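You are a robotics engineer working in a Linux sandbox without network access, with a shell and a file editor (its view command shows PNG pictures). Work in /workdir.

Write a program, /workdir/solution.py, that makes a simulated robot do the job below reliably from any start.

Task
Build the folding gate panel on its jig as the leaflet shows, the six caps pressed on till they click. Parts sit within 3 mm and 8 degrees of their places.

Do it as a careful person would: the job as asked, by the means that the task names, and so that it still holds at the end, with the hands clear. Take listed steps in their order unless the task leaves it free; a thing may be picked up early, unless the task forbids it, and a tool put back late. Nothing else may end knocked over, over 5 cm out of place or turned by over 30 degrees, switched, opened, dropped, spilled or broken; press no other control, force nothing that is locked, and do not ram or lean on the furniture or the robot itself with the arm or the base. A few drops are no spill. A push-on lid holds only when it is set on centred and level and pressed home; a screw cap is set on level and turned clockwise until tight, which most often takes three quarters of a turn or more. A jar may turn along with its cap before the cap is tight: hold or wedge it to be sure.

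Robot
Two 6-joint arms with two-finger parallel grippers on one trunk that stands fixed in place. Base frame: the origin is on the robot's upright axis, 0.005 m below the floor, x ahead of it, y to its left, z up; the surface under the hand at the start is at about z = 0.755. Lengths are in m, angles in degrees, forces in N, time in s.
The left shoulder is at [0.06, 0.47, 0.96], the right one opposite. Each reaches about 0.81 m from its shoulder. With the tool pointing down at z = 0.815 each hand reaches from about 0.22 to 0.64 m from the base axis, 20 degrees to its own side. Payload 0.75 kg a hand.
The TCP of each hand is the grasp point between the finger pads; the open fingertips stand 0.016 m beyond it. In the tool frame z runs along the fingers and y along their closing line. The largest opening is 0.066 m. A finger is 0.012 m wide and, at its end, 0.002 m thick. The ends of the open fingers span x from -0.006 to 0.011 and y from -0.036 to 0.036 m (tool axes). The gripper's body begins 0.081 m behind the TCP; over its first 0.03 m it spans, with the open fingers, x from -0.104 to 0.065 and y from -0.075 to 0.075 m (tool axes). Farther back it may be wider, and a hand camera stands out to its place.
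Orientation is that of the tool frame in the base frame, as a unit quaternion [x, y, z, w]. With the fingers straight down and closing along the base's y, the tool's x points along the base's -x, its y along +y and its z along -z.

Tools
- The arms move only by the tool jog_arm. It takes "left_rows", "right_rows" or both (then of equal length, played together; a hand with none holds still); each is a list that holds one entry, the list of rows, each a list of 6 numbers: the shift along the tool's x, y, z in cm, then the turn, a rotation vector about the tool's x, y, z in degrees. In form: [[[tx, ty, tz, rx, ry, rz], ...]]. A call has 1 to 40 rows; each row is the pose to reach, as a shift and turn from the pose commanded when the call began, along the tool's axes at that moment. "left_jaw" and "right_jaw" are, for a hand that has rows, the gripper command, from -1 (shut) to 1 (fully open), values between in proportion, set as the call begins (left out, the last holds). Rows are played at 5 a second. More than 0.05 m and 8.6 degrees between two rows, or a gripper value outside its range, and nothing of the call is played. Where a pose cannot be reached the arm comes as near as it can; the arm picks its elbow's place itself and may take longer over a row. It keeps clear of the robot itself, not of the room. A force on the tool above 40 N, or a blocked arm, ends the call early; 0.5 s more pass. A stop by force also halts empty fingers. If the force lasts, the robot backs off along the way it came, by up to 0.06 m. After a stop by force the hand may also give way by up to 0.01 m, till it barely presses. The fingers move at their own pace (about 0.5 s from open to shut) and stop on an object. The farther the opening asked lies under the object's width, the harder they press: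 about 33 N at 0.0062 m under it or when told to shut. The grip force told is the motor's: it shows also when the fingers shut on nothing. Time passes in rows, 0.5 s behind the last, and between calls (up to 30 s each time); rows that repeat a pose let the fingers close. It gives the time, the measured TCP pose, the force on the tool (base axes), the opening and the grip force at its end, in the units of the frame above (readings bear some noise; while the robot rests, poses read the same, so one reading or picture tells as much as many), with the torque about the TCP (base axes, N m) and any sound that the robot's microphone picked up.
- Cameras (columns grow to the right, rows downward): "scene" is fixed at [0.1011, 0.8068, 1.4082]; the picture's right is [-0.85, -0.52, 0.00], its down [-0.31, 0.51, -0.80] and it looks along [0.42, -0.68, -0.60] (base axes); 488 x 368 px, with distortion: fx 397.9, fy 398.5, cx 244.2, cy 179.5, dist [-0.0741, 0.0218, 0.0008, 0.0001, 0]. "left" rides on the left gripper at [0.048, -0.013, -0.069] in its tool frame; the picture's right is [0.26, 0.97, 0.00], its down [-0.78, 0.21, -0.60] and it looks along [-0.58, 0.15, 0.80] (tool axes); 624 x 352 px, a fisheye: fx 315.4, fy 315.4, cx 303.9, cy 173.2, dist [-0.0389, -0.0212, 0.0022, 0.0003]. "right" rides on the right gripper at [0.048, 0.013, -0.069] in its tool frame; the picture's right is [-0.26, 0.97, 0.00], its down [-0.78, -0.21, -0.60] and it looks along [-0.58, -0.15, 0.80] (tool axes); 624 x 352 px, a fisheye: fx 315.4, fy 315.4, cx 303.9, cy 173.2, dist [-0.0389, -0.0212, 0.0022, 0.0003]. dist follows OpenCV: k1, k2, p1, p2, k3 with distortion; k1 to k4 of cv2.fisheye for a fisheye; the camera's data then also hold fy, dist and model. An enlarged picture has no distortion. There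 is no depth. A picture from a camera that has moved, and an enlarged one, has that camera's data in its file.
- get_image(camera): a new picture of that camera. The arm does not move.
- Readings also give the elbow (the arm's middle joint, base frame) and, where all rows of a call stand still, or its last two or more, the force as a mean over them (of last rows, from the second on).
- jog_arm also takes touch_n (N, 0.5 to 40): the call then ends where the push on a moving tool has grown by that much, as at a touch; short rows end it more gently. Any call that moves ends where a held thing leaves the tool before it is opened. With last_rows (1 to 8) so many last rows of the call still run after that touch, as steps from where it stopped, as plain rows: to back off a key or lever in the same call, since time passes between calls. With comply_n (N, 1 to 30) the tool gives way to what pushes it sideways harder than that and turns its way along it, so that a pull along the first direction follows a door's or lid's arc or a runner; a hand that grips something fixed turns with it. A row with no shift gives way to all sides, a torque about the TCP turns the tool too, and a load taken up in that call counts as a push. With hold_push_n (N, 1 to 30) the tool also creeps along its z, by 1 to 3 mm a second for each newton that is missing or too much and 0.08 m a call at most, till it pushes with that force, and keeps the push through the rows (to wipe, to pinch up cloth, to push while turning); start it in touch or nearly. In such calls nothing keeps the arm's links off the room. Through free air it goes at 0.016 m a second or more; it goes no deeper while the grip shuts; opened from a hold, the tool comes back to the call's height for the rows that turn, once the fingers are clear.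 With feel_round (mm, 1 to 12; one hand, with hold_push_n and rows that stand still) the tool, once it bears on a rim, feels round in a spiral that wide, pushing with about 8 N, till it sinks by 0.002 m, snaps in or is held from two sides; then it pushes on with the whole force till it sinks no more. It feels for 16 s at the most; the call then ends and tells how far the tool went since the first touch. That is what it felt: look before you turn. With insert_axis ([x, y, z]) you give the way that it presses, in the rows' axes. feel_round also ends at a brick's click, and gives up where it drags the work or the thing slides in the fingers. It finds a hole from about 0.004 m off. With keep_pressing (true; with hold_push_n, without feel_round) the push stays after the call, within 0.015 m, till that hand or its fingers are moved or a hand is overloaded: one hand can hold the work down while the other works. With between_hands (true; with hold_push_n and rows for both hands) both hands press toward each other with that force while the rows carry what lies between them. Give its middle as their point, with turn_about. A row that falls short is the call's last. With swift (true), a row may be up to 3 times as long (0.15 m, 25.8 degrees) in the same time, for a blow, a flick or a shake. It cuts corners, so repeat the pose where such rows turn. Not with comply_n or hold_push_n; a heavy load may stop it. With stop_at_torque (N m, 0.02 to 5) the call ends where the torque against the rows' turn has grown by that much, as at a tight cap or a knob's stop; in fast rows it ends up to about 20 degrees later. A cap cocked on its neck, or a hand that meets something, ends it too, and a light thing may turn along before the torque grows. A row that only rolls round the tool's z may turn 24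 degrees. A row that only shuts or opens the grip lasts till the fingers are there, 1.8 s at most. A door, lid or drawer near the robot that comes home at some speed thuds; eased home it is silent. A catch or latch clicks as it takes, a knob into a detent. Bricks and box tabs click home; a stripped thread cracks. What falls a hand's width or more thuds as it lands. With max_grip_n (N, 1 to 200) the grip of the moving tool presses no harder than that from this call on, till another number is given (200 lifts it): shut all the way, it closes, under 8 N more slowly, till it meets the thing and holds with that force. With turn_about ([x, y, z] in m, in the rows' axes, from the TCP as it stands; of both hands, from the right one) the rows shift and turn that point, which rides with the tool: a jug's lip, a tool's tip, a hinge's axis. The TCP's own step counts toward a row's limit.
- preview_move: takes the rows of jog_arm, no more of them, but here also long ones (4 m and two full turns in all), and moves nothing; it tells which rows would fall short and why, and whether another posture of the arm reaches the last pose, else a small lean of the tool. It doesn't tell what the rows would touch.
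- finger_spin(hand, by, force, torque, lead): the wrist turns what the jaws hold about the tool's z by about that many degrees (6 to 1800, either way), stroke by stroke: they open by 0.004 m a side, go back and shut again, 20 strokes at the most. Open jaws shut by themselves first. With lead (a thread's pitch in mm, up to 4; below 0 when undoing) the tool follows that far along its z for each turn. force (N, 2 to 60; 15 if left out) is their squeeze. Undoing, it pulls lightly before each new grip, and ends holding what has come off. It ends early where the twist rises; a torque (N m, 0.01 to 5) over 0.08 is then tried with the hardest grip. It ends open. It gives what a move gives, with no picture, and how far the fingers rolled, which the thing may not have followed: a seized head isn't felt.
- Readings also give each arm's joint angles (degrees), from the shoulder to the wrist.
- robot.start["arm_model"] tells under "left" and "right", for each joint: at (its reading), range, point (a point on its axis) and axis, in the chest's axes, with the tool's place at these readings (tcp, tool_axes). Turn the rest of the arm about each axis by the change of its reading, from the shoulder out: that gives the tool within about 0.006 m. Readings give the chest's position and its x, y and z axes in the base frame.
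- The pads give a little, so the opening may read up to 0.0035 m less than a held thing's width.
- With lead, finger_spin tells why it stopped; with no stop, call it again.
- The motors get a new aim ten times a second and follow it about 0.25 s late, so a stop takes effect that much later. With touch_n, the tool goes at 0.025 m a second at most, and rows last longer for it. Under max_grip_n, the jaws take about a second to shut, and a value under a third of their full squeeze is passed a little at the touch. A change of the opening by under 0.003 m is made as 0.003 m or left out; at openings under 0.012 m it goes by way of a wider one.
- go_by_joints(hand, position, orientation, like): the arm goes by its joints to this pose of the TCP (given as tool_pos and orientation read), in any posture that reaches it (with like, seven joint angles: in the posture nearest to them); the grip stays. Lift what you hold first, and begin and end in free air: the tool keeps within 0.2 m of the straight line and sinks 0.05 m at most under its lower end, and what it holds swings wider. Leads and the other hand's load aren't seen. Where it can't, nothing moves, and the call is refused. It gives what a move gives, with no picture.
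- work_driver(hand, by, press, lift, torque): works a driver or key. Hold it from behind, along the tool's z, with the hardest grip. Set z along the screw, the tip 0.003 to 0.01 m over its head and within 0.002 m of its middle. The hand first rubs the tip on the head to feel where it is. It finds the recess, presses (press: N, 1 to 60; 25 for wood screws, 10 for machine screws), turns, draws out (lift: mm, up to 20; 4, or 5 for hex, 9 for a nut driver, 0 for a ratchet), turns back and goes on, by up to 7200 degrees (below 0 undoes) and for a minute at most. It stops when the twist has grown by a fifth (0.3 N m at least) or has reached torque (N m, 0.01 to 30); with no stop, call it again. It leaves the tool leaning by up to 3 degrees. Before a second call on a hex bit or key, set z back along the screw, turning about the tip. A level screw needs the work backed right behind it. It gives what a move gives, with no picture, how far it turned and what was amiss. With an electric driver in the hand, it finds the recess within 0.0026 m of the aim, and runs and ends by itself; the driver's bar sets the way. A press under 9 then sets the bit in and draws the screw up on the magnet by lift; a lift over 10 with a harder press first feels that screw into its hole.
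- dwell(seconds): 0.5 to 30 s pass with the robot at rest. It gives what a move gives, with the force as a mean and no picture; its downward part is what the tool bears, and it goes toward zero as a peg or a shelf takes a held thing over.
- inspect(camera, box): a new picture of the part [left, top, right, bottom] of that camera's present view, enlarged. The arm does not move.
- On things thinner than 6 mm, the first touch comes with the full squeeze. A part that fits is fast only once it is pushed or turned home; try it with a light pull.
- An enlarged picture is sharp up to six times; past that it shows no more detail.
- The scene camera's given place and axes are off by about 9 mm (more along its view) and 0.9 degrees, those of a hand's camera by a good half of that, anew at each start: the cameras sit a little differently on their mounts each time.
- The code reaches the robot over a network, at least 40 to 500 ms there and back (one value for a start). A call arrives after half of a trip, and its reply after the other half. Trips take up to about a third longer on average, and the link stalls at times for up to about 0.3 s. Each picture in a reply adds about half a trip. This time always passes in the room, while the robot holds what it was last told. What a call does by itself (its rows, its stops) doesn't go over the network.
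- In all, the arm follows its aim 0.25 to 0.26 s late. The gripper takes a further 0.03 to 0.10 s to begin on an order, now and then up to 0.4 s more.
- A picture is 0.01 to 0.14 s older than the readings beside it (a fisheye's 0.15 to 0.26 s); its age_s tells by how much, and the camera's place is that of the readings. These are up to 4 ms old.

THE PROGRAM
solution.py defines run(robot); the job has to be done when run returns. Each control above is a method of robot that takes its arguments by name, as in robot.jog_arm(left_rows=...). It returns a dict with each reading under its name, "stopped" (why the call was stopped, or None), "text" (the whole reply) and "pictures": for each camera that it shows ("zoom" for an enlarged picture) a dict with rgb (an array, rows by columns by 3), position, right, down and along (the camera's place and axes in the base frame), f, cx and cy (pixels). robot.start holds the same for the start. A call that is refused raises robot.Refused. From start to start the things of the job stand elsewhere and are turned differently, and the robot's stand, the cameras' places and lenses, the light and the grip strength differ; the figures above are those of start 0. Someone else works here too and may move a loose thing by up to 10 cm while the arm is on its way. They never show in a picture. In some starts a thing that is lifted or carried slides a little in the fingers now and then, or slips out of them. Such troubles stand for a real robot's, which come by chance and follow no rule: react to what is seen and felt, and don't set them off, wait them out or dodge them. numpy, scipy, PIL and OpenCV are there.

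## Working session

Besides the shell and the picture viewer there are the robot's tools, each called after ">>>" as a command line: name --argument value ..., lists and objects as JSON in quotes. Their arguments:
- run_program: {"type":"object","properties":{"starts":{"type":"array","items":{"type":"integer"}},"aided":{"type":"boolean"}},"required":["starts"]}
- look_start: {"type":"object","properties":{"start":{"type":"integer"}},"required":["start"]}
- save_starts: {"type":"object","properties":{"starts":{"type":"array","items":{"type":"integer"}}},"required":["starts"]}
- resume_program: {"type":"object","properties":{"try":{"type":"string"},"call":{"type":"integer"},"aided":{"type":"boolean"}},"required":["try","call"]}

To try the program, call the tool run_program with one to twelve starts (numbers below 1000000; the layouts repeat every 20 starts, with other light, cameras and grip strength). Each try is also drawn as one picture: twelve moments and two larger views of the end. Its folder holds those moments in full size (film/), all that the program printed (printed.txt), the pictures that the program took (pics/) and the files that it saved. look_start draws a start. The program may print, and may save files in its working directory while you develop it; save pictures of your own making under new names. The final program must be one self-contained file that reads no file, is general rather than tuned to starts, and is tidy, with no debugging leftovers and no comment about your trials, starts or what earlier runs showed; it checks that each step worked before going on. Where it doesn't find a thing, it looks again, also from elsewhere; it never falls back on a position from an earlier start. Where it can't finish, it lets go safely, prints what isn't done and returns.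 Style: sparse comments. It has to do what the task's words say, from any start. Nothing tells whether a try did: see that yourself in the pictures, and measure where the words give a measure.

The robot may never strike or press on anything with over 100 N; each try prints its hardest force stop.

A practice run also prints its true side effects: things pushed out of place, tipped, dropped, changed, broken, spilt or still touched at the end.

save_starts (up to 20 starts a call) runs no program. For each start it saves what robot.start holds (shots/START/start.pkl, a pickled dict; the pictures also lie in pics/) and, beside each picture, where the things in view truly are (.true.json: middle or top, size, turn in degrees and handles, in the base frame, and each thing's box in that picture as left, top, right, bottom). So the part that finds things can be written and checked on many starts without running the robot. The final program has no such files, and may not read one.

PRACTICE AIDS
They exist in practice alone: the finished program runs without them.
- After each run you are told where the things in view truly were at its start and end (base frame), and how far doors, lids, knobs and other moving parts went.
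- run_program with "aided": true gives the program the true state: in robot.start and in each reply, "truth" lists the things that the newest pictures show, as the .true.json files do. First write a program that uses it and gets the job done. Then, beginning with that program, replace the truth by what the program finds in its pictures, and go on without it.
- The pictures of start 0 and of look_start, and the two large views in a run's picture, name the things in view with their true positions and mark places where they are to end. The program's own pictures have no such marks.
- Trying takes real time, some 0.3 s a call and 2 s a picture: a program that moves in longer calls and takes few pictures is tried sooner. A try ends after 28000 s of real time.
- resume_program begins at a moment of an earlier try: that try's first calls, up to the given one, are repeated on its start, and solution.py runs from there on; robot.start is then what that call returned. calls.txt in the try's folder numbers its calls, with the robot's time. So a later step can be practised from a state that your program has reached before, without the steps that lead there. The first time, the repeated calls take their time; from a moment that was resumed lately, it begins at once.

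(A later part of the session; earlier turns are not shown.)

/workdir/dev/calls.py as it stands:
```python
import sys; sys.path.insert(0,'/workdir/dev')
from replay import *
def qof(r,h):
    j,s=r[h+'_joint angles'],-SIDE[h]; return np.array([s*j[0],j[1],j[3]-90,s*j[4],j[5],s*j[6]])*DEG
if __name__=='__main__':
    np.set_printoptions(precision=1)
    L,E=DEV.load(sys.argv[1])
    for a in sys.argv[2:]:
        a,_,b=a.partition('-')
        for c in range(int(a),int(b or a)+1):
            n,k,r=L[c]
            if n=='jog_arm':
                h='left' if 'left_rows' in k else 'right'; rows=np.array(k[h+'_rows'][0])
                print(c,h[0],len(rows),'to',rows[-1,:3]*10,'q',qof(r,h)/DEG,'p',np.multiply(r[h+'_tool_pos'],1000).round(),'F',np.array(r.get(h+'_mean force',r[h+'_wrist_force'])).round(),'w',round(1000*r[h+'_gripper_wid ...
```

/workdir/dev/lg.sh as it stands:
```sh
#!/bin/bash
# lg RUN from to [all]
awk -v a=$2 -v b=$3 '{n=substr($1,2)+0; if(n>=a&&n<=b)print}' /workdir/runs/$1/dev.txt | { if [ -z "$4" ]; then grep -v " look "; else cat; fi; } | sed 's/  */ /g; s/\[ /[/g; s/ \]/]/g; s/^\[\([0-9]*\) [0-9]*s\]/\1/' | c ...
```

```bash
cd /workdir && ls runs | grep 044 && cat src/d_map.py
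```

```text
044_start30000
044_start30001
044_start30002
044_start30003
044_start30004
044_start30010
044_start30011
044_start30012
044_start30013
044_start30015
044_start30017
044_start30018


# ---------------------------------------------------------------- the bench

TABLE_Z = 755.0
CLEAR = TABLE_Z + 110
TRAYS = ('post tray', 'slat tray')
STOCK = {'slat tray': ('plain slat', 'riveted slat', 'cap'), 'post tray': ('post', 'spacer')}
SIGHTS = (((0, 0), 0), ((-70, -40), 0.7), ((-30, 60), -0.7), ((110, -90), 0.7), ((110, 90), -0.7),
          ((-130, 140), 0), ((-130, -140), 0))
PARTS = {'post': 3, 'riveted slat': 2, 'plain slat': 2, 'spacer': 4, 'cap': 6}


def motion(jig, other):
    """From one pose of the jig to another, the short way round."""
    return min([other.pose @ spin('z', a) @ inv(jig.pose) for a in (0, np.pi)], key=lambda T: abs(yaw_of(T)))


class Relief:
    """Heights of some bodies on a 1 mm grid."""

    CORNER = np.array([-200.0, -1300.0])

    def __init__(self, bodies, margin=0):
        self.grid = np.full((1300, 2600), TABLE_Z, np.float32)
        clouds = [apply(body.pose, solid.points) for body in bodies for solid in body.solids]
        for cloud in sorted(clouds, key=lambda c: c[:, 2].max()):
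            corners = (cloud[:, :2] - self.CORNER)[:, ::-1].round().astype(np.int32)
            cv2.fillConvexPoly(self.grid, cv2.convexHull(np.ascontiguousarray(corners)), cloud[:, 2].max())
        if margin:
            self.grid = cv2.dilate(self.grid, cv2.getStructuringElement(cv2.MORPH_ELLIPSE, (2 * margin + 1,) * 2))

    def under(self, points):
        cells = np.clip((points[..., :2] - self.CORNER).round(), 0, np.subtract(self.grid.shape, 1)).astype(int)
        return self.grid[cells[..., 0], cells[..., 1]]


class Bench:
    """The map of the things on the table, and the two arms that look at them."""

    def __init__(self, robot):
        calibration = Calibration()
        self.arms = [Arm(robot, hand, calibration) for hand in SIDE]
        self.bodies, self.jig = [], None
        self.parked, self.leads, self.surveyed = set(), [], False
        self.daring, self.misfits, self.mishaps = 0.0, 0, []

    def all(self, *kinds):
        return [body for body in self.bodies if body.kind in kinds or family(body.kind) in kinds]

    def nearest_arm(self, place):
        return min(self.arms, key=lambda arm: norm(SHOULDER[arm.hand][:2] - place[:2]))

    def park(self, arm):
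        if arm not in self.parked:
            self.rise(arm)
            rest = backward(arm.hand, tool_pose(320, 440 * SIDE[arm.hand], 1080, 0, 10 * DEG))
            arm.swing(self.route(arm, np.r_[rest[:5], arm.q[5]]))
            self.parked.add(arm)

    def rise(self, arm, lift=None, step=20.0):
        """Lifts the tool straight up, by default clear of all parts, and draws it in where the arm is too short."""
        tool = arm.pose()
        lift = CLEAR - tool[2, 3] if lift is None else lift
        inward = (SHOULDER[arm.hand] - tool[:3, 3])[:2]
        if lift > 15:
            goals = shift(*(np.arange(0, 80, 4)[:, None] * inward / norm(inward)).T, lift) @ tool
            arm.glide(goals[np.minimum(arm.room(goals), -3 * DEG).argmax()], step)

    def travel(self, arm, tool):
        """Takes one arm to a pose above the table, with the other out of its way."""
        for other in self.arms:
            if other is not arm:
                self.park(other)
        self.parked.discard(arm)
        q = arm.joints(tool)
        if joint_room(arm.hand, q) < -4 * DEG:
            raise Trouble(f'the {arm.hand} arm cannot reach there')
        self.rise(arm, min(CLEAR, tool[2, 3]) - arm.pose()[2, 3])
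        arm.swing(self.route(arm, q))

    def route(self, arm, goal):
        """Stops for a move by the joints, drawn in and up as far as the hand and its load need to pass clear."""
        points = np.r_[np.concatenate(PALM), [[0, 0, 16]]]
        if arm.held:
            points = np.r_[points, apply(arm.hold, arm.held.solids[0].points)]
        for share in np.linspace(0, 1, 7):
            stops = np.array([arm.q, arm.q, goal, goal])
            stops[1:3, 1:3] += share * (np.array([-5, 0]) * DEG - stops[1:3, 1:3])
            swept = apply(arm.pose(np.r_[np.linspace(stops[1], stops[2], 25), stops[::3]]), points)
            lowest, beyond = swept[..., 2].min(1), intrusion(self, swept, 15) if self.jig else np.zeros(27)
            if lowest.min() > min(lowest[-2:].min() - 3, TABLE_Z + 90) and beyond.max() < beyond[-2:].max() + 3:
                break
        return stops[1:] if share else [goal]

    def hover(self, arm, place, height, turn=0.0):
        """Puts the camera where it looks down on a place, which it sees best just ahead of the fingers."""
        outward = place[:2] - SHOULDER[arm.hand][:2]
        bearing = np.arctan2(outward[1], outward[0])
        aside, back = [g.ravel() for g in np.meshgrid(np.arange(-90, 91, 10) * DEG, np.arange(0.25 * height, 500, 20))]
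        heading = bearing + aside
        tools = tool_pose(place[0] - back * np.cos(heading), place[1] - back * np.sin(heading),
                          TABLE_Z + height - 85, heading, 35 * DEG)
        q = arm.joints(tools)
        cost = (back / 50 + abs(aside - turn) + 0.3 * abs(q - arm.q).max(1) + 100 * (joint_room(arm.hand, q) < 0)
                + (intrusion(self, tools[:, None, :3, 3], 60) if self.jig else 0))
        self.travel(arm, tools[np.nanargmin(cost)])

    def hand(self, arm, traced=False):
        hand = Body('hand', arm.pose(), hand_solids(arm.opening, traced))
        hand.rides = not traced
        return hand

    def look(self, arm, reach=0.0, views=None):
        """Corrects the arm's pose, the map and the hold on a part by new pictures. Tells whether they fit the map."""
        views = views or arm.views(WIDE, NARROW)
        sought = {body: body.doubt for body in self.bodies if body.doubt.size}
        camera, doubt = arm.pose() @ arm.mount, arm.camera_doubt()
        good = (self.register(arm, views, camera, doubt, sought, reach)
                or self.register(arm, views, camera, 3 * doubt, sought, 3 * reach))
        if self.jig.edges > 80 and self.jig.detail < 0.42:
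            found = self.refind_jig(arm, views, camera, doubt)
            if found is not None:
                good = self.register(arm, views, found, 0.3 * doubt, sought, reach)
        for body in self.bodies:
            body.loosen(0)
        self.misfits = 0 if good and not any(board.astray for board in self.all('jig', 'tray')) else self.misfits + 1
        return good

    def look_over(self, arm, views):
        """A look that allows for the trays to have been pushed."""
        trays = [tray.loosen(4) for tray in self.all('tray')]
        good = self.look(arm, 8, views)
        for tray in trays:
            if good and tray.edges > 80 and tray.match < 0.8:
                trials = [Body(tray.kind, tray.pose @ shift(*aside)).loosen(5) for aside in turned([(18, 0)])[::4]]
                best = self.try_out(arm, views, trials, 15, tray)
                if best and best.edges > 80:
                    tray.pose, tray.match = best.pose, best.match
        return good

    def register(self, arm, views, camera, doubt, sought, reach):
        """One try at fitting the map to the pictures. Only the bodies sought keep their new poses."""
        if arm.held:
            arm.held.pose = camera @ inv(arm.mount) @ arm.hold
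        height = max(camera[2, 3] - TABLE_Z, 100)
        reach = max(reach, 3, 1.5 * norm([doubt[0] + height * doubt[4], doubt[1] - height * doubt[3]]))
        before = [body.pose for body in self.bodies]
        for body in self.bodies:
            body.doubt = sought.get(body, body.loosen(0 if body is self.jig else 0.15 if body.slot else 0.7).doubt)
        hand = self.hand(arm)
        hand.pose = camera @ inv(arm.mount)
        found = fit(self.bodies + [hand], camera, doubt, views, reach)
        fixed = [body for body in self.bodies if not body.rides]
        edges, matched = sum(b.edges for b in fixed), sum(b.edges * b.match for b in fixed)
        good = matched > max(20, 0.45 * edges - 50)
        if good:
            arm.found_at(found, min(1.0, matched / 200))
        if arm.held and arm.held.match > 0.6:
            arm.hold = arm.mount @ inv(found) @ arm.held.pose
        for body, pose in zip(self.bodies, before):
            if not (good and body in sought and body.match > 0.35):
                body.pose = pose
        if arm.held:
            arm.held.pose = arm.pose() @ arm.hold
        DEV.looked(arm, self, 'look', arm.hand[0], 'reach %.0f match %.0f/%.0f jig %.2f %.2f' % (reach, matched, edges, self.jig.match, self.jig.detail), 'cam', untwist(inv(camera) @ found) / [1, 1, 1, DEG, DEG, DEG])  # DEV
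        return good

    def refind_jig(self, arm, views, camera, doubt):
        """Seeks the jig by itself, since it may have been pushed. Gives the camera's pose if that fits better."""
        trials = []
        for x, y in ((0, 0), (-12, 0), (12, 0), (0, -12), (0, 12)):
            jig = Body('jig', self.jig.pose @ shift(x, y)).loosen(5)
            hand = self.hand(arm)
            hand.pose = camera @ inv(arm.mount)
            cover = [Body(b.kind, hand.pose @ arm.hold if b.rides else b.pose) for b in self.all(*PARTS)]
            trials.append((jig, fit([jig, hand] + cover, camera, doubt, views, 12, traced=1)))
        jig, found = max(trials, key=lambda trial: trial[0].quality)
        DEV.say('  jig %.2f %.2f -> %.2f %.2f' % (self.jig.match, self.jig.detail, jig.match, jig.detail), untwist(inv(self.jig.pose) @ jig.pose)[[0, 1, 5]] / [1, 1, DEG])  # DEV
        if jig.quality < max(0.55, self.jig.quality + 0.15):
            return None
        self.move_jig(motion(self.jig, jig))
        return found

    def move_jig(self, moved):
        for body in self.bodies:
            if body is self.jig or body.slot:
                body.pose = moved @ body.pose

    def get_bearings(self, arm, last_seen):
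        """Finds the open fingers and the jig in the camera of an arm whose pose is only roughly known."""
        arm.set_jaw(66.0)
        side = SIDE[arm.hand]
        places = [last_seen.place] * 3 if last_seen else [[470, 60 * side], [470, 480 * side], [250, 850 * side]]
        for place, turn in zip(places, (0.6 * side, 0.0, -0.6 * side)):
            self.hover(arm, np.array(place, float), 400, turn)
            views = arm.views(WIDE, NARROW, MEDIUM)
            hand = self.hand(arm, traced=True)
            camera = fit([hand], hand.pose @ arm.mount, np.diag([4, 4, 4, 0.004, 0.004, 0.004]), views[1:2], 12)
            DEV.say('fingers', hand.match, hand.edges, untwist(inv(arm.mount) @ inv(hand.pose) @ camera)[:3], arm.white)  # DEV
            if hand.match < 0.6:
                continue
            arm.mount = inv(hand.pose) @ camera
            trials = []
            for pose in spot('jig', views[0], camera, [hand], TABLE_Z, camera[:2, 3], 550, 4):
                jig = Body('jig', pose).loosen(30)
                found = fit([jig, self.hand(arm)], camera, arm.camera_doubt(), views[1:], 45)
                trials.append((jig.match * (jig.edges > 150), jig, found))
            DEV.say('jig', [(round(j.match, 2), round(j.edges)) for _, j, _ in trials])  # DEV
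            match, jig, found = max(trials, key=lambda t: t[0], default=(0, None, None))
            if match > 0.6:
                if not self.jig:
                    self.jig = jig.loosen(0)
                    self.bodies.append(jig)
                arm.found_at(motion(jig, self.jig) @ found, 0.5)
                self.look(arm, views=views[1:])
                self.discover_trays(arm, views[::2])
                return True
        return False

    def ready(self, arm):
        if arm.seen_at is None and not self.get_bearings(arm, self.jig):
            raise Trouble(f'the {arm.hand} camera does not find the jig')

    def try_out(self, arm, views, trials, reach, instead=None, handicap=lambda body: 0.05):
        """The one of some trial bodies that can be fitted to the pictures best, if it beats the body it stands for."""
        for body in trials:
            near = [b for b in self.bodies if b is not instead
                    and norm(b.place - body.place) < b.solids[0].radius + body.solids[0].radius + 60]
            fit([body, self.hand(arm)] + near, arm.pose() @ arm.mount, np.zeros((6, 0)), views,
                np.clip(3 * abs(body.doubt).max(), 1.5, reach), traced=1)
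        body = max(trials, key=lambda b: b.quality - handicap(b) - 3 / (b.edges + 10))
        DEV.event('try', kind=body.kind, pose=body.pose, all=[(round(b.match, 2), round(b.detail, 2), round(b.edges)) for b in trials])  # DEV
        if instead: DEV.say('  retry %.2f %.2f' % (instead.match, instead.detail), body.match, body.detail, trials.index(body), body.middle - instead.middle)  # DEV
        if body.match > 0.55 and body.edges > 25 and not (instead and body.quality < instead.quality + handicap(body)):
            return body.loosen(0)
        return None

    def follow(self, arm, part, doubt):
        """Corrects a part's pose by a look; where it fits badly, tries how else it may lie. Tells if it was seen."""
        def unfix(body, scale, upward=0.0):
            if part.rides:
                return body.slacken(arm.pose(), scale * doubt, 0.015 * arm.by_the_pin)
            return body.loosen(scale * doubt, upward * is_bar(part.kind))

        def handicap(body):
            way = untwist(inv(part.pose) @ body.pose)
            far = 0.03 * norm(body.middle - part.middle) + 0.15 * norm(way[3:])
            return 0.08 + min(far, 0.15) if part.rides else 0.05 if is_bar(part.kind) else 0.05 + 0.03 * body.toppled
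        views, before = arm.views(WIDE, NARROW), arm.pose() @ arm.hold if part.rides else part.pose
        unfix(part, 1)
        DEV_hold = arm.hold  # DEV
        good = self.look(arm, 2.5 * doubt, views)
        if min(part.match, part.detail) < (0.59 if is_bar(part.kind) and part.rides else 0.75):
            trials = [unfix(Body(part.kind, before), 0.3), unfix(Body(part.kind, before), 3, 5)]
            trials += [unfix(Body(part.kind, pose), 2 / doubt) for pose in self.other_poses(arm, part)]
            best = self.try_out(arm, views, trials, 12, part, handicap)
            if best:
                part.pose, part.match, part.detail = best.pose, best.match, best.detail
                if part.rides:
                    arm.hold = inv(arm.pose()) @ best.pose
        self.sort_slats(arm, views[1])
        if part.kind == 'cap' and part.match > 0.5 and abs(part.pose[2, 2]) > 0.9 and not part.rides:
            self.sort_cap(arm, views[1], part)
        DEV.say('  %s %.2f %.2f/%d w %.1f' % ('load' if part.rides else 'part', part.match, part.detail, part.edges, arm.opening), untwist(inv(DEV_hold) @ arm.hold if part.rides else inv(before) @ part.pose) / [1, 1, 1, DEG, DEG, DEG])  # DEV
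        return (good or part.rides) and part.match > 0.5

    def other_poses(self, arm, part):
        poses = list(part.pose @ shift(y=np.array([-7.0, 7, -14, 14, -22, 22]))) if is_bar(part.kind) else []
        if part.rides:
            tips = arm.pose() @ shift(*TIPS[0])
            moves = [shift(-4.0), shift(4.0), shift(z=4.0)]
            if part.kind == 'spacer':
                moves += [spin('y', -25 * DEG), spin('y', 25 * DEG)]
            if arm.by_the_pin:
                poses, tips, moves = [], shift(*tips[:3, 3]), spin('z', np.arange(-45, 46, 5) * DEG)
            return poses or tips @ moves @ inv(tips) @ part.pose
        relief = Relief([b for b in self.bodies if b is not part], 3)
        ray = part.middle - apply(arm.pose(), arm.mount[:3, 3])
        for floor in {self.floor(part.kind, shift(*aside) @ part.upright, relief) for aside in turned([(9, 0)])}:
            pose = shift(*ray / ray[2] * (floor - part.upright[2, 3])) @ part.upright
            if self.floor(part.kind, pose, relief) == floor:
                poses += ([pose @ inv(part.upright) @ part.pose] if part.kind == 'post' else
                          [pose, *pose @ on_its_side(part.kind)])
        return poses

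    def sort_slats(self, arm, view):
        """Tells the slats apart by the colour of the brass rivet."""
        camera = arm.pose() @ arm.mount
        patch = np.dstack([*np.mgrid[-4:4.1:0.5, -12:12.1:0.5], np.full((17, 49), 8)])
        for slat in self.spare('slat'):
            pixels = view.pixels(apply(inv(camera) @ slat.pose, patch))
            middle = pixels[::8, 16:33:8].reshape(-1, 2)
            shown = view.shows(middle) & (cast([self.hand(arm)], camera, view.rays(middle))[2] < 0)
            if shown.all() and slat.match > 0.6 and not (arm.held or slat.moves):
                tints = tint(view.colours(pixels))
                brassy = np.sort(tints[..., 1] * (tints[..., 0] > 0), axis=None)[-24]
                DEV.event('rivet', value=brassy, pose=slat.pose)  # DEV
                slat.kind = 'riveted slat' if brassy > 0.12 else 'plain slat'
                slat.solids = SHAPES[slat.kind]

    def sort_cap(self, arm, view, cap):
        """Tells by its dark hole if a cap stands on its head."""
        rings = np.reshape(turned([(1.2, 0), (4.8, 0)]), (2, -1, 3)) + cap.middle + [0, 0, CAP_TOP / 2]
        inner, outer = np.median(view.colours(view.pixels(apply(inv(arm.pose() @ arm.mount), rings))).mean(-1), 1) + 2
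        if (inner < 0.55 * outer) != cap.toppled:
            cap.pose = cap.pose @ shift(z=CAP_TOP) @ spin('y', np.pi)

    def sort_post(self, arm, view, post):
        """Tells to which side the pins of a fallen post stick out: they cross all that runs along it."""
        def pins_seen(pose):
            points = [[[0, y + along, z] for y in (-PIN_Y, PIN_Y) for along in range(-11, 12)] for z in range(19, 29)]
            pixels = view.pixels(apply(inv(arm.pose() @ arm.mount) @ pose, points))
            line = view.colours(pixels).mean((0, 2)).reshape(2, -1)
            ridges = np.median([line[:, 7:-7] - line[:, :-14], line[:, 7:-7] - line[:, 14:], 0 * line[:, 14:]], 0)
            return np.sqrt(abs(ridges).max(1)).sum()
        poses = raised(post.upright, -0.8) @ on_its_side('post')
        DEV.say('  pins', *[pins_seen(pose) for pose in poses])  # DEV
        post.pose = max(poses, key=pins_seen)

    def floor(self, kind, pose, relief):
        """The height at which a part comes to rest there."""
        line = SHAPES[kind][0].points.max(0) * [0.3, 0.9, 0] * np.linspace(-1, 1, 41)[:, None]
        return relief.under(apply(pose, line * is_bar(kind))).max()

    def discover_trays(self, arm, views):
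        camera, view = arm.pose() @ arm.mount, views[0]
        face = np.dstack([*np.mgrid[-110:110:4, -110:110:4], np.full((55, 55), 20)])
        for pose in spot('post tray', view, camera, [self.hand(arm)], TABLE_Z, camera[:2, 3],
                         1.6 * (camera[2, 3] - TABLE_Z), 4, self.all('jig', 'tray')):
            green = likeness(view.colours(view.pixels(apply(inv(camera) @ pose, face))), [GREEN]).mean()
            kinds = [kind for kind in TRAYS if not self.all(kind)
                     and (self.all('post') or (green > 0.04) == (kind == 'post tray'))]
            if kinds and all(norm(b.place - pose[:3, 3]) > 190 for b in self.all('jig', 'tray')):
                trials = [Body(kind, pose @ spin('z', a)).loosen(25) for kind in kinds for a in (0, 90 * DEG)]
                tray = self.try_out(arm, views, trials, 25)
                if tray and tray.match > 0.7 and tray.edges > 60 and self.visible(arm, view, tray) > 0.6:
                    self.bodies.append(tray)

    def visible(self, arm, view, body):
        """The share of a body's top that is in the picture and not behind the hand."""
        camera = arm.pose() @ arm.mount
        grid = np.array(list(itertools.product(np.linspace(-1, 1, 7), np.linspace(-1, 1, 7), [1])))
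        pixels = view.pixels(apply(inv(camera) @ body.pose, grid * body.solids[0].points.max(0)))
        return np.mean(view.shows(pixels) & (cast([self.hand(arm)], camera, view.rays(pixels))[2] < 0))

    def coloured(self, arm, view, body):
        """How much of what should show of a body has its colour."""
        camera, solid = arm.pose() @ arm.mount, body.solids[0]
        grid = np.array(list(itertools.product(np.linspace(-0.8, 0.8, 11), np.linspace(-0.8, 0.8, 21), [1])))
        pixels = view.pixels(apply(inv(camera) @ body.pose, grid * solid.points.max(0)))
        _, stuff, owner = cast(self.bodies + [self.hand(arm)], camera, view.rays(pixels))
        shown = view.shows(pixels) & (owner == self.bodies.index(body)) & (stuff == solid.stuff)
        return likeness(view.colours(pixels[None]), [solid.stuff])[0, shown].sum() / max(shown.sum(), 20)

    def discover(self, arm, views):
        """Adds to the map what the pictures show and it still lacks."""
        camera = arm.pose() @ arm.mount
        eye, hand = camera[:3, 3], self.hand(arm)
        height = eye[2] - TABLE_Z
        if len(self.all('tray')) < 2:
            self.discover_trays(arm, views)
        slats = ['plain slat', 'riveted slat']
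        searches = [(['post'], 0, TRAY), (slats, 1, 20.5), (['spacer'], 0, 20.0), (['cap'], 1, TRAY)]
        for kinds, tray, z in [(slats, 1, 0.0)] * self.surveyed + searches:
            relief = Relief([b for b in self.bodies if not b.rides], 3)
            if not self.lacking(*kinds) or not self.all(TRAYS[tray]):
                continue
            for pose in spot(kinds[0], views[0], camera, [hand], TABLE_Z + z, eye, 1.25 * height, 10):
                if not self.lacking(*kinds) or self.taken(kinds[0], pose):
                    continue
                drops = {round(pose[2, 3] - self.floor(kinds[0], pose, relief), 1)}
                if z and self.all(TRAYS[tray])[0].beyond(pose[:3, 3]) < -8:
                    drops.add(0)
                if min(board.beyond(pose[:3, 3]) for board in self.all('jig', 'tray')) > 0:
                    drops.add(z)
                ray = pose[:3, 3] + [0, 0, SHAPES[kinds[0]][0].middle[2]] - eye
                poses = [shift(*(-ray / ray[2] * drop)) @ pose @ shift(y=along) for drop in drops
                         for along in ((0, -12, 12) if is_bar(kinds[0]) else (0,))]
                body = self.try_out(arm, views, [Body(self.lacking(*kinds)[0], p).loosen(7) for p in poses], 7)
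                if body and not self.taken(body.kind, body.pose):
                    self.bodies.append(body)
                    if not self.lacking(*kinds) and not self.surveyed:
                        self.orient_tray(arm, views, body.kind)
        self.sort_slats(arm, views[-1])

    def orient_tray(self, arm, views, kind):
        """A tray's outline is much the same every way round, but its bars lie lengthways and off its middle."""
        bars = self.all(family(kind))
        for tray in self.all(family(kind) + ' tray'):
            row = level(*np.mean([b.place[:2] for b in bars], axis=0), TABLE_Z, yaw_of(bars[0].pose))
            trials = [Body(tray.kind, row @ spin('z', angle) @ shift(31.5)).loosen(8) for angle in (0, np.pi)]
            best = self.try_out(arm, views, trials, 8, tray, lambda body: -1.0)
            if best and norm(best.place - tray.place) < 30:
                tray.pose = best.pose

    def taken(self, kind, pose):
        """Whether a mapped part is already there."""
        for body in self.all(*PARTS):
            size = body.solids[0].points.max(0)[:2] + (7 if is_bar(kind) else 4)
            if ((abs(apply(inv(body.pose), pose[:3, 3])[:2]) < size).all() and not body.rides
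                    and (body.slot is None or family(body.kind) == family(kind))):
                return True
        return False

    def lacking(self, *kinds):
        return [kind for kind in kinds or PARTS if len(self.all(kind)) < PARTS[kind]]

    def spare(self, kind):
        return [body for body in self.all(kind) if not body.slot]

    def inspect(self, place, turn=0.0, height=230.0):
        arm = self.nearest_arm(place)
        try:
            self.ready(arm)
            self.hover(arm, place, height, turn)
        except Trouble as trouble:
            print(f'Looking elsewhere: {trouble}.')
            return
        if arm.jaw < 66:
            arm.set_jaw(66.0)
        views = arm.views(MEDIUM, NARROW)
        if self.look_over(arm, views):
            self.discover(arm, views)

    def start_afresh(self):
        """Maps the table anew, for when the pictures no longer fit the map. What is fitted stays on the jig."""
        jig, bodies = self.jig, self.bodies
        self.bodies, self.jig, self.misfits = [], None, 0
        if not any(self.get_bearings(arm, jig) for arm in self.arms[::-1]):
            self.bodies, self.jig = bodies, jig
            raise Trouble('the jig is not to be seen')
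        self.surveyed = False
        for body in bodies:
            if body.slot:
                body.pose = motion(jig, self.jig) @ body.pose
                self.bodies.append(body)

    def survey(self, kind):
        """Looks around till the map holds the jig, the trays and a spare part of that kind."""
        if not self.jig or self.misfits > 2:
            self.start_afresh()
        for turn, place in itertools.product((0, 0.9), self.leads):
            if self.lacking():
                self.inspect(place, turn)
        self.leads = []
        bearing = np.arctan2(*self.jig.place[1::-1])
        for angle in (-90, 90, 130, -130, -50, 50):
            if len(self.all('tray')) < 2:
                self.inspect(apply(level(*self.jig.place, bearing + angle * DEG), [280, 0, 0]), height=360)
        if len(self.all('tray')) < 2:
            raise Trouble('a tray is not to be seen')
        for tray, kinds in STOCK.items():
            for offset, turn in SIGHTS[:3]:
                if not self.surveyed and (self.lacking(*kinds) or not turn):
                    self.inspect(self.all(tray)[0].place[:2] + offset, turn)
        self.surveyed = True
        boards = sorted(self.all('jig', 'tray'), key=lambda board: kind not in STOCK.get(board.kind, ()))
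        for board, (offset, turn) in itertools.product(boards, SIGHTS):
            if not self.spare(kind):
                self.inspect(board.place[:2] + offset, turn)
        if not self.spare(kind):
            raise Trouble(f'no spare {kind} is to be seen')


def intrusion(bench, points, margin=0.0):
    """How far each set of points reaches behind the jig, where the leaflet stands, or past the trays' ends."""
    seen = spin('z', -np.arctan2(*bench.jig.place[1::-1]))
    ahead, aside, up = np.moveaxis(apply(seen, points), -1, 0)
    back = apply(seen @ bench.jig.pose, bench.jig.solids[0].points)[:, 0].max()
    depth = np.minimum(ahead - back - 25 + margin - 0.2 * (up - TABLE_Z), 330 - abs(aside))
    ends = [-300, 300] + [apply(seen, tray.place)[1] for tray in bench.all('tray')]
    return np.max([0 * up, depth, aside - max(ends) - 270 + margin, min(ends) - 270 - aside + margin], (0, -1))
```

```bash
cd /workdir && bash dev/lg.sh 044_start30015 0 40 all | head -60; python dev/calls.py 044_start30015 0-14
```

```text
8 fingers 0.21 92 [-1.63 -3.32 -0.68] [168. 167. 160.]
12 fingers 0.41 86 [2.21 6.13 -3.04] [168. 167. 160.]
13 STOPPED stopped in row 9 (right hand): the force on the tool passed its limit at 40 N (the readings are from after the stop); t
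14 TROUBLE stopped in row 9 (right hand): the force on the tool passed its limit at 40 N (the readings are from after the stop)
19 fingers 0.19 91 [0.16 -0.28 -0.1] [168. 167. 160.]
23 fingers 0.39 87 [1.97 5.9 -3.34] [168. 167. 160.]
24 STOPPED stopped in row 9 (right hand): the force on the tool passed its limit at 40 N (the readings are from after the stop); t
25 TROUBLE stopped in row 9 (right hand): the force on the tool passed its limit at 40 N (the readings are from after the stop)
30 fingers 0.17 92 [0.76 0.92 -0.1] [168. 167. 160.]
34 fingers 0.42 89 [1.64 5.76 -3.97] [168. 167. 160.]
35 STOPPED stopped in row 9 (right hand): the force on the tool passed its limit at 40 N (the readings are from after the stop); t
36 TROUBLE stopped in row 9 (right hand): the force on the tool passed its limit at 40 N (the readings are from after the stop)
3 r 3 to [0. 0. 0.] q [38.2 -2.7 -0.8  0.  94.5 38.1] p [ 328. -259. 1081.] F [2. 2. 3.] w 66 []
4 l 22 to [  35.5  447.8 -114. ] q [ -7.3 -25.4  21.5   1.3  83.5 -58.2] p [ 319.  442. 1080.] F [ 7. -1.  5.] w 66 []
5 r 32 to [-43.4 193.6   7.5] q [  63.3   15.9  -16.3  -30.8   72.9 -117. ] p [ 372.  -68. 1070.] F [ -5. -10.  -4.] w 66 []
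9 r 19 to [-28.9 394.3 -23.6] q [   8.8  -29.8   32.8  -13.8   54.6 -155.4] p [ 372. -461. 1070.] F [8. 2. 5.] w 66 []
13 r 15 to [-67.5 319.3 -57. ] q [ -19.7  -28.9   31.9  -12.2   53.8 -152.9] p [ 346. -609. 1072.] F [6. 1. 6.] w 66 []
```

```bash
cd /workdir && ls runs/044_start30015 runs/044_start30015/pics | head -40; cat src/c_arm.py
```

```text
runs/044_start30015:
calls.txt
dev.txt
film
film.png
log.pkl
pics
printed.txt
solution.py

runs/044_start30015/pics:
000_left.json
000_left.png
000_right.json
000_right.png
000_scene.json
000_scene.png
001_left.json
001_left.png
002_right.json
002_right.png
008_zoom.json
008_zoom.png
009_zoom.json
009_zoom.png
010_zoom.json
010_zoom.png
012_zoom.json
012_zoom.png
013_zoom.json
013_zoom.png
015_zoom.json
015_zoom.png
022_zoom.json
022_zoom.png
023_zoom.json
023_zoom.png
024_zoom.json
024_zoom.png
026_zoom.json


# ---------------------------------------------------------------- arms

class Calibration:
    """Learns from the looks how the true tool poses follow from the joint readings."""

    # The map's place, then for each arm: joint offsets, sag, the shoulder's place and the tool's pose.
    SPREAD = np.r_[15, 15, 12, 2 * DEG, np.tile(np.r_[np.array([2.5, 2.5, 2.5, 4, 2.5, 2.5]) * DEG, [0.6 * DEG] * 4,
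                                                       [2.0] * 6, [0.6 * DEG] * 3], 2)]
    NOISE = np.r_[[1.5] * 3, [0.3 * DEG] * 3]

    def __init__(self):
        self.values, self.covariance = np.zeros(len(self.SPREAD)), np.eye(len(self.SPREAD))
        self.looks = {hand: [] for hand in SIDE}

    def terms(self, hand, values=None):
        v = self.SPREAD * (self.values if values is None else values)
        own = v[4:].reshape(2, -1)[list(SIDE).index(hand)]
        base = level(*(v[:3] + own[10:13] + [450, 0, 0]), v[3]) @ shift(-450.0)

        def bend(q):
            pitch = q[..., 1] + q[..., 2]
            load = [0 * pitch, 0.6 * (np.sin(q[..., 1] + 0.2) + np.cos(pitch)), np.cos(pitch),
                    np.sin(q[..., 3]) * np.sin(q[..., 4]) * np.cos(pitch),
                    np.cos(pitch + q[..., 4] * np.cos(q[..., 3])), 0 * pitch]
            return own[:6] + np.stack(load, -1) * np.r_[0, own[6:10], 0]
        return base, bend, twist(own[13:])

    def tool(self, hand, q, values=None):
        base, bend, tip = self.terms(hand, values)
        return base @ forward(hand, q + bend(q)) @ tip

    def joints(self, hand, tool):
        base, bend, tip = self.terms(hand)
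        q = backward(hand, inv(base) @ tool @ inv(tip))
        return q - bend(q - bend(q - bend(q)))

    def learn(self, hand, q, tool, trust=1.0):
        looks = [look for look in self.looks[hand] if abs(look[0] - q).max() > 3 * DEG]
        self.looks[hand] = looks + [(q, tool, trust)]
        data = {h: [np.array(c) for c in zip(*looks)] for h, looks in self.looks.items() if looks}

        def misses(values):
            return np.concatenate([untwist(inv(tools) @ self.tool(h, qs, values)) * trusts[:, None] / self.NOISE
                                   for h, (qs, tools, trusts) in data.items()]).ravel()
        for robust in (0, 0, 1):
            miss = misses(self.values)
            J = np.stack([misses(self.values + d) - miss for d in np.eye(len(self.values)) * 1e-4], -1) / 1e-4
            weight = 1 / (1 + robust * (miss / 2.5) ** 2)
            self.covariance = inv(np.eye(len(self.values)) + J.T @ (J * weight[:, None]))
            self.values = self.values - self.covariance @ (self.values + J.T @ (weight * miss))


class Friction:
    """A soft joint only follows its command once its torque reaches a limit. This learns the limits."""

    STIFFNESS = np.array([1.5, 3.0, 2.6, 0.55, 1.3, 0.6]) / DEG
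    SAG = np.array([0, 0.9, 0.35, 0, 0, 0]) * DEG
    MEMORY = np.array([48, 6, 6, 6, 6, 6])

    def __init__(self):
        self.levels = np.array([[-0.3, -1.6, -1.0, -0.09, -0.29, -0.04], [0.3, 3.2, 1.3, 0.1, 0.29, 0.04]])
        self.counts = np.tile(self.MEMORY / 12, (2, 1))

    @staticmethod
    def load(q):
        return np.r_[1, 0.62 + 0.5 * np.sin(q[1] + 0.2), 1, 1, 1, 1]

    def limits(self, q):
        """The torques at which the joints slide forward, and back."""
        return self.levels * self.load(q)

    def command(self, q, torque):
        return q - self.SAG * self.load(q) - torque / self.STIFFNESS

    def observe(self, q, torque, moved):
        level = torque / self.load(q)
        slid = np.array([moved > 0.15 * DEG, moved < -0.15 * DEG]) & (moved * (level - self.levels.mean(0)) < 0)
        self.counts = np.minimum(self.counts + slid, self.MEMORY)
        most = np.ptp(self.levels, axis=0) / 4
        self.levels += slid * np.clip(level - self.levels, -most, most) / self.counts


class Arm:
    def __init__(self, robot, hand, calibration):
        self.robot, self.hand, self.calibration = robot, hand, calibration
        self.correction = np.eye(4)
        self.friction = Friction()
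        self.white = self.seen_at = self.held = self.hold = None
        self.clicked, self.width = False, 0.0
        self.read(robot.start)
        self.jaw = self.opening
        picture = robot.get_image(camera=hand)['pictures'][hand]
        camera = shift(*np.multiply(picture['position'], 1000))
        camera[:3, :3] = Rotation.from_matrix(np.c_[picture['right'], picture['down'], picture['along']]).as_matrix()
        self.mount = inv(forward(hand, self.q)) @ camera

    def read(self, reply):
        """Merges the joint and pose readings, which are both rounded, and works out the joint torques."""
        j, s = reply[self.hand + '_joint angles'], -SIDE[self.hand]
        q = np.array([s * j[0], j[1], j[3] - 90, s * j[4], j[5], s * j[6]]) * DEG
        pose = shift(*np.multiply(reply[self.hand + '_tool_pos'], 1000))
        pose[:3, :3] = Rotation.from_quat(reply[self.hand + '_orientation']).as_matrix()
        weight = np.r_[[10.0] * 3, [1400.0] * 3]
        A = np.r_[jacobian(lambda x: forward(self.hand, x), q) * weight[:, None], 2000 * np.eye(6)]
        b = np.r_[untwist(inv(forward(self.hand, q)) @ pose) * weight, np.zeros(6)]
        self.q = q + np.linalg.lstsq(A, b, rcond=None)[0]
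        force = reply.get(self.hand + '_mean force', reply[self.hand + '_wrist_force'])
        self.torque = self.torque_of([0, 0, -WRIST], force, reply[self.hand + '_ft_torque']) * [1, 1, 1, 1, 1, 0]
        self.opening = 1000 * reply[self.hand + '_gripper_width']
        self.reply = reply
        self.clicked |= any(sound in str(reply.get('heard')) for sound in ('snap', 'click'))

    def torque_of(self, point, force, moment=(0, 0, 0)):
        """The joint torques for a load at a point of the tool."""
        axes = forward(self.hand, self.q)[:3, :3]
        J = jacobian(lambda x: forward(self.hand, x) @ shift(*point), self.q)
        return np.r_[force @ axes / 1000, moment @ axes] @ J

    @property
    def holding(self):
        return self.held and self.opening > self.width / 2

    @property
    def by_the_pin(self):
        return bool(self.held) and self.width < 9

    @property
    def command(self):
        return self.friction.command(self.q, self.torque)

    @property
    def play(self):
        """How far each command may go forward, and back, before the joint follows."""
        play = (self.torque - self.friction.limits(self.q)) / Friction.STIFFNESS
        return np.array([np.maximum(play[0], 0), np.minimum(play[1], 0)])

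    @property
    def push(self):
        """How hard the tool bears down, in N."""
        return ((self.torque - self.friction.limits(self.q)[0])[1] / self.torque_of([0, 0, 0], [0, 0, 1])[1])

    def pose(self, q=None):
        return self.correction @ self.calibration.tool(self.hand, self.q if q is None else q)

    def joints(self, tool):
        return self.calibration.joints(self.hand, inv(self.correction) @ tool)

    def room(self, tool):
        return joint_room(self.hand, self.joints(tool))

    def camera_doubt(self):
        """A square root of the covariance of the camera's pose."""
        known = self.calibration
        J = jacobian(lambda v: known.tool(self.hand, self.q, v) @ self.mount, known.values, 1e-4)
        moved = 1.0 if self.seen_at is None else np.clip(abs(self.q - self.seen_at).max() / (25 * DEG), 0.3, 1)
        return moved * np.linalg.cholesky(J @ known.covariance @ J.T + np.diag(known.NOISE ** 2))

    def found_at(self, camera, trust):
        tool = camera @ inv(self.mount)
        self.calibration.learn(self.hand, self.q, tool, trust)
        self.correction, self.seen_at = tool @ inv(self.calibration.tool(self.hand, self.q)), self.q

    def views(self, *boxes):
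        pictures = [self.robot.inspect(camera=self.hand, box=box)['pictures']['zoom'] for box in boxes]
        if self.white is None:
            self.white = white_of(pictures[-1]['rgb'])
        return [View(picture, self.white) for picture in pictures]

    def jog(self, aims, free=True, origin=None):
        """Plays commanded poses as rows. The last step is eased out, and its end is held for a steady force reading."""
        aims = np.r_[[forward(self.hand, self.command if origin is None else origin)], aims]
        last = untwist(inv(aims[-1]) @ aims[-2])
        ending = [aims[-1] @ twist(share * last) for share in (0.55, 0.2, 0, 0, 0)[2 * int(norm(last) < 1e-6):]]
        rows = untwist(inv(aims[0]) @ np.r_[aims[1:-1], ending]) * np.r_[[0.1] * 3, [1 / DEG] * 3]
        before, waist = self.q, self.torque[0]
        try:
            self.read(self.robot.jog_arm(**{self.hand + '_rows': [rows.round(5).tolist()],
                                            self.hand + '_jaw': float(np.clip(self.jaw / 33 - 1, -1, 1))}))
        except self.robot.Refused as refusal:
            raise Trouble(f'the {self.hand} arm refused: {refusal}')
        stopped = self.reply['stopped']
        if stopped:
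            self.read(self.robot.dwell(seconds=1.0))
        if self.held and not self.holding:
            raise Trouble(f'the {self.held.kind} slipped out')
        if stopped:
            raise Trouble(stopped.split(';')[0])
        if free:
            self.friction.observe(self.q, self.torque, self.q - before)
        # The waist's torque reads noisily, but it can be foretold from the commands.
        for step in np.diff(backward(self.hand, aims)[:, 0]):
            waist = np.clip(waist - step * Friction.STIFFNESS[0], *self.friction.levels[:, 0])
        if abs(waist - self.torque[0]) < 0.45:
            self.torque[0] += 0.7 * (waist - self.torque[0])

    def swing(self, stops):
        """Goes through free air by the joints."""
        ends = [self.friction.command(b, np.where(b > a, *self.friction.limits(b)))
                for a, b in zip([self.q, *stops], stops)]
        commands = []
        for a, b in zip([self.command, *ends], ends):
            poses = forward(self.hand, np.linspace(a, b, 21))
            steps = untwist(inv(poses[:-1]) @ poses[1:]).reshape(-1, 2, 3)
            count = np.ceil((60 if self.by_the_pin else 20) * (norm(steps, axis=2) / [35, 7 * DEG]).max() + 0.01)
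            commands += list(np.linspace(a, b, int(count) + 1)[1:])
        for part in np.array_split(commands, np.ceil(len(commands) / 36)):
            self.jog(forward(self.hand, part))
            if abs(self.command - part[-1]).max() > 8 * DEG:
                raise Trouble(f'the {self.hand} arm cannot get there')

    def glide(self, goal, step=20.0, poised=False):
        """Moves the tool in a straight line, taking up the play of each joint first; if poised, also for going down."""
        start = self.pose()
        way = untwist(inv(start) @ goal)
        count = int(np.clip(np.ceil(max(norm(way[:3]) / step, norm(way[3:]) / (4 * DEG))), 1, 30))
        path = self.joints(np.array([start @ twist(way * k / count) for k in range(count + 1)]))
        room = joint_room(self.hand, path)
        if room[1:].min() < min(-4 * DEG, max(room[0], -20 * DEG) - 2 * DEG):
            raise Trouble(f'the {self.hand} arm cannot reach there')
        torque, states = np.clip(self.torque, *self.friction.limits(self.q)), []
        for a, b in zip(path, path[1:]):
            torque = np.where(abs(b - a) < 0.03 * DEG, torque, np.where(b > a, *self.friction.limits(b)))
            states += [(b, torque)] if states else [(a, torque), (b, torque)]
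        if poised:
            states.append((b, np.r_[torque[0], min(torque[1], 0.8 * self.friction.limits(b)[0, 1]), torque[2:]]))
        commands = np.array([self.friction.command(*state) for state in states])
        easing = np.linspace(self.command, commands[0], 2 + int(abs(self.command - commands[0]).max() / (2 * DEG)))
        self.jog(forward(self.hand, np.r_[easing[1:-1], commands]))

    def press(self, point, limit, deepest):
        """Makes a touching point of the tool bear down ever harder. Tells if a click came, and how far it sank."""
        first = command = self.command
        start, force = apply(self.pose(), point), np.zeros(3)
        earlier, self.clicked = self.clicked, False
        for _ in range(20):
            load = np.r_[-0.3 * force[:2], min(limit / 11, 0.6 * (limit + 2.5 - norm(force)))]
            step = -self.torque_of(point, load) / Friction.STIFFNESS
            try:
                self.jog(forward(self.hand, command + [[0.5], [1.0]] * step), False, command)
            except Trouble:
                if self.clicked:
                    return True, SNAP
                raise
            command, force = command + step, np.array(self.reply[self.hand + '_mean force'])
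            moved = apply(self.pose(), point) - start
            DEV.say('  PRESS', moved, force)  # DEV
            if self.clicked or norm(force) > limit or norm(moved[:2]) > 4.5 or -moved[2] > deepest:
                break
        clicked, self.clicked = self.clicked, self.clicked or earlier
        self.jog(forward(self.hand, np.linspace(command, first, 7)[1:]), False, command)
        return clicked, -moved[2]

    def misses(self, goal, points):
        return apply(self.pose(), points) - apply(goal, points)

    def best_shift(self, goal, points, upward=0.4):
        """The shift of the command that brings some tool points nearest to their goal, and how near."""
        weight = np.array([1, 1, upward]) / np.sqrt(len(points))
        miss = (self.misses(goal, points) * weight).ravel()
        moved = apply(self.pose(self.q + 1e-5 * np.eye(6)), points) - apply(self.pose(), points)
        slopes = (moved * weight).reshape(6, -1) / 1e-5
        turns = inv(jacobian(lambda x: forward(self.hand, x), self.command))[:, :3]
        per_joint = inv(turns[:3])
        wanted = -np.linalg.lstsq(slopes.T @ turns @ per_joint, miss, rcond=None)[0]
        play = self.play

        def cost(changes, plays):
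            change = (changes @ (turns @ per_joint).T)[:, None]
            taken_up = np.clip(change, plays[:, 1], plays[:, 0])
            unready = 50 * (plays[:, 0, 1] - taken_up[..., 1])
            return (((miss + (change - taken_up) @ slopes) ** 2).sum(-1) + unready ** 2).mean(-1)
        lattice = np.stack(np.meshgrid(*[np.linspace(-1, 1, 41)] * 3), -1).reshape(-1, 3)
        changes = wanted + play[:, :3].mean(0) + lattice * (0.9 * np.ptp(play[:, :3], axis=0) + 0.1 * DEG)
        plain = cost(changes, play[None])
        few = np.argsort(plain)[:3000]
        errors = np.random.default_rng(0).normal(0, 0.05 * DEG, (8, 1, 6))
        total = plain[few] + cost(changes[few], play + np.r_[errors, -errors]) + 0.1 * norm(changes[few] / DEG, axis=1)
        best = few[total.argmin()]
        return per_joint @ changes[best], np.sqrt(plain[best])

    def nudge(self, by, free=True):
        shifts = np.linspace(0, by, 2 + int(norm(by) / 6))[1:]
        self.jog(forward(self.hand, self.command) @ shift(*shifts.T), free)

    def settle(self, goal, points, within, height=1.5, tries=10):
        """Corrects till the points are that near their goal. Plain shifts are more exact than moves that turn."""
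        nudges = 0
        for _ in range(tries):
            miss = self.misses(goal, points)
            DEV.event('settle', miss=miss)  # DEV
            if self.push > 4:
                break
            if (norm(miss[:, :2], axis=1).max() < within and abs(miss[:, 2].mean()) < height
                    and np.ptp(miss[:, 2]) < 2 * height):
                return True
            by, left = self.best_shift(goal, points, min(0.4, within / height))
            if left < 0.9 * within and nudges < 3:
                DEV.event('nudge', left=left)  # DEV
                self.nudge(by)
                nudges += 1
            else:
                DEV.event('glide')  # DEV
                self.glide(raised(goal, 0.5 * height), poised=True)
                nudges = 0
            within *= 1.04
        return False

    def set_jaw(self, opening, rows=1):
        self.jaw = opening
        self.jog(forward(self.hand, np.tile(self.command, (rows, 1))), free=False)


def tool_pose(x, y, z, heading, tilt):
    """A tool pose with the camera's side toward `heading` and the fingers leaning that way by `tilt`."""
    return level(x, y, z, heading) @ spin('x', np.pi) @ spin('y', tilt)
```

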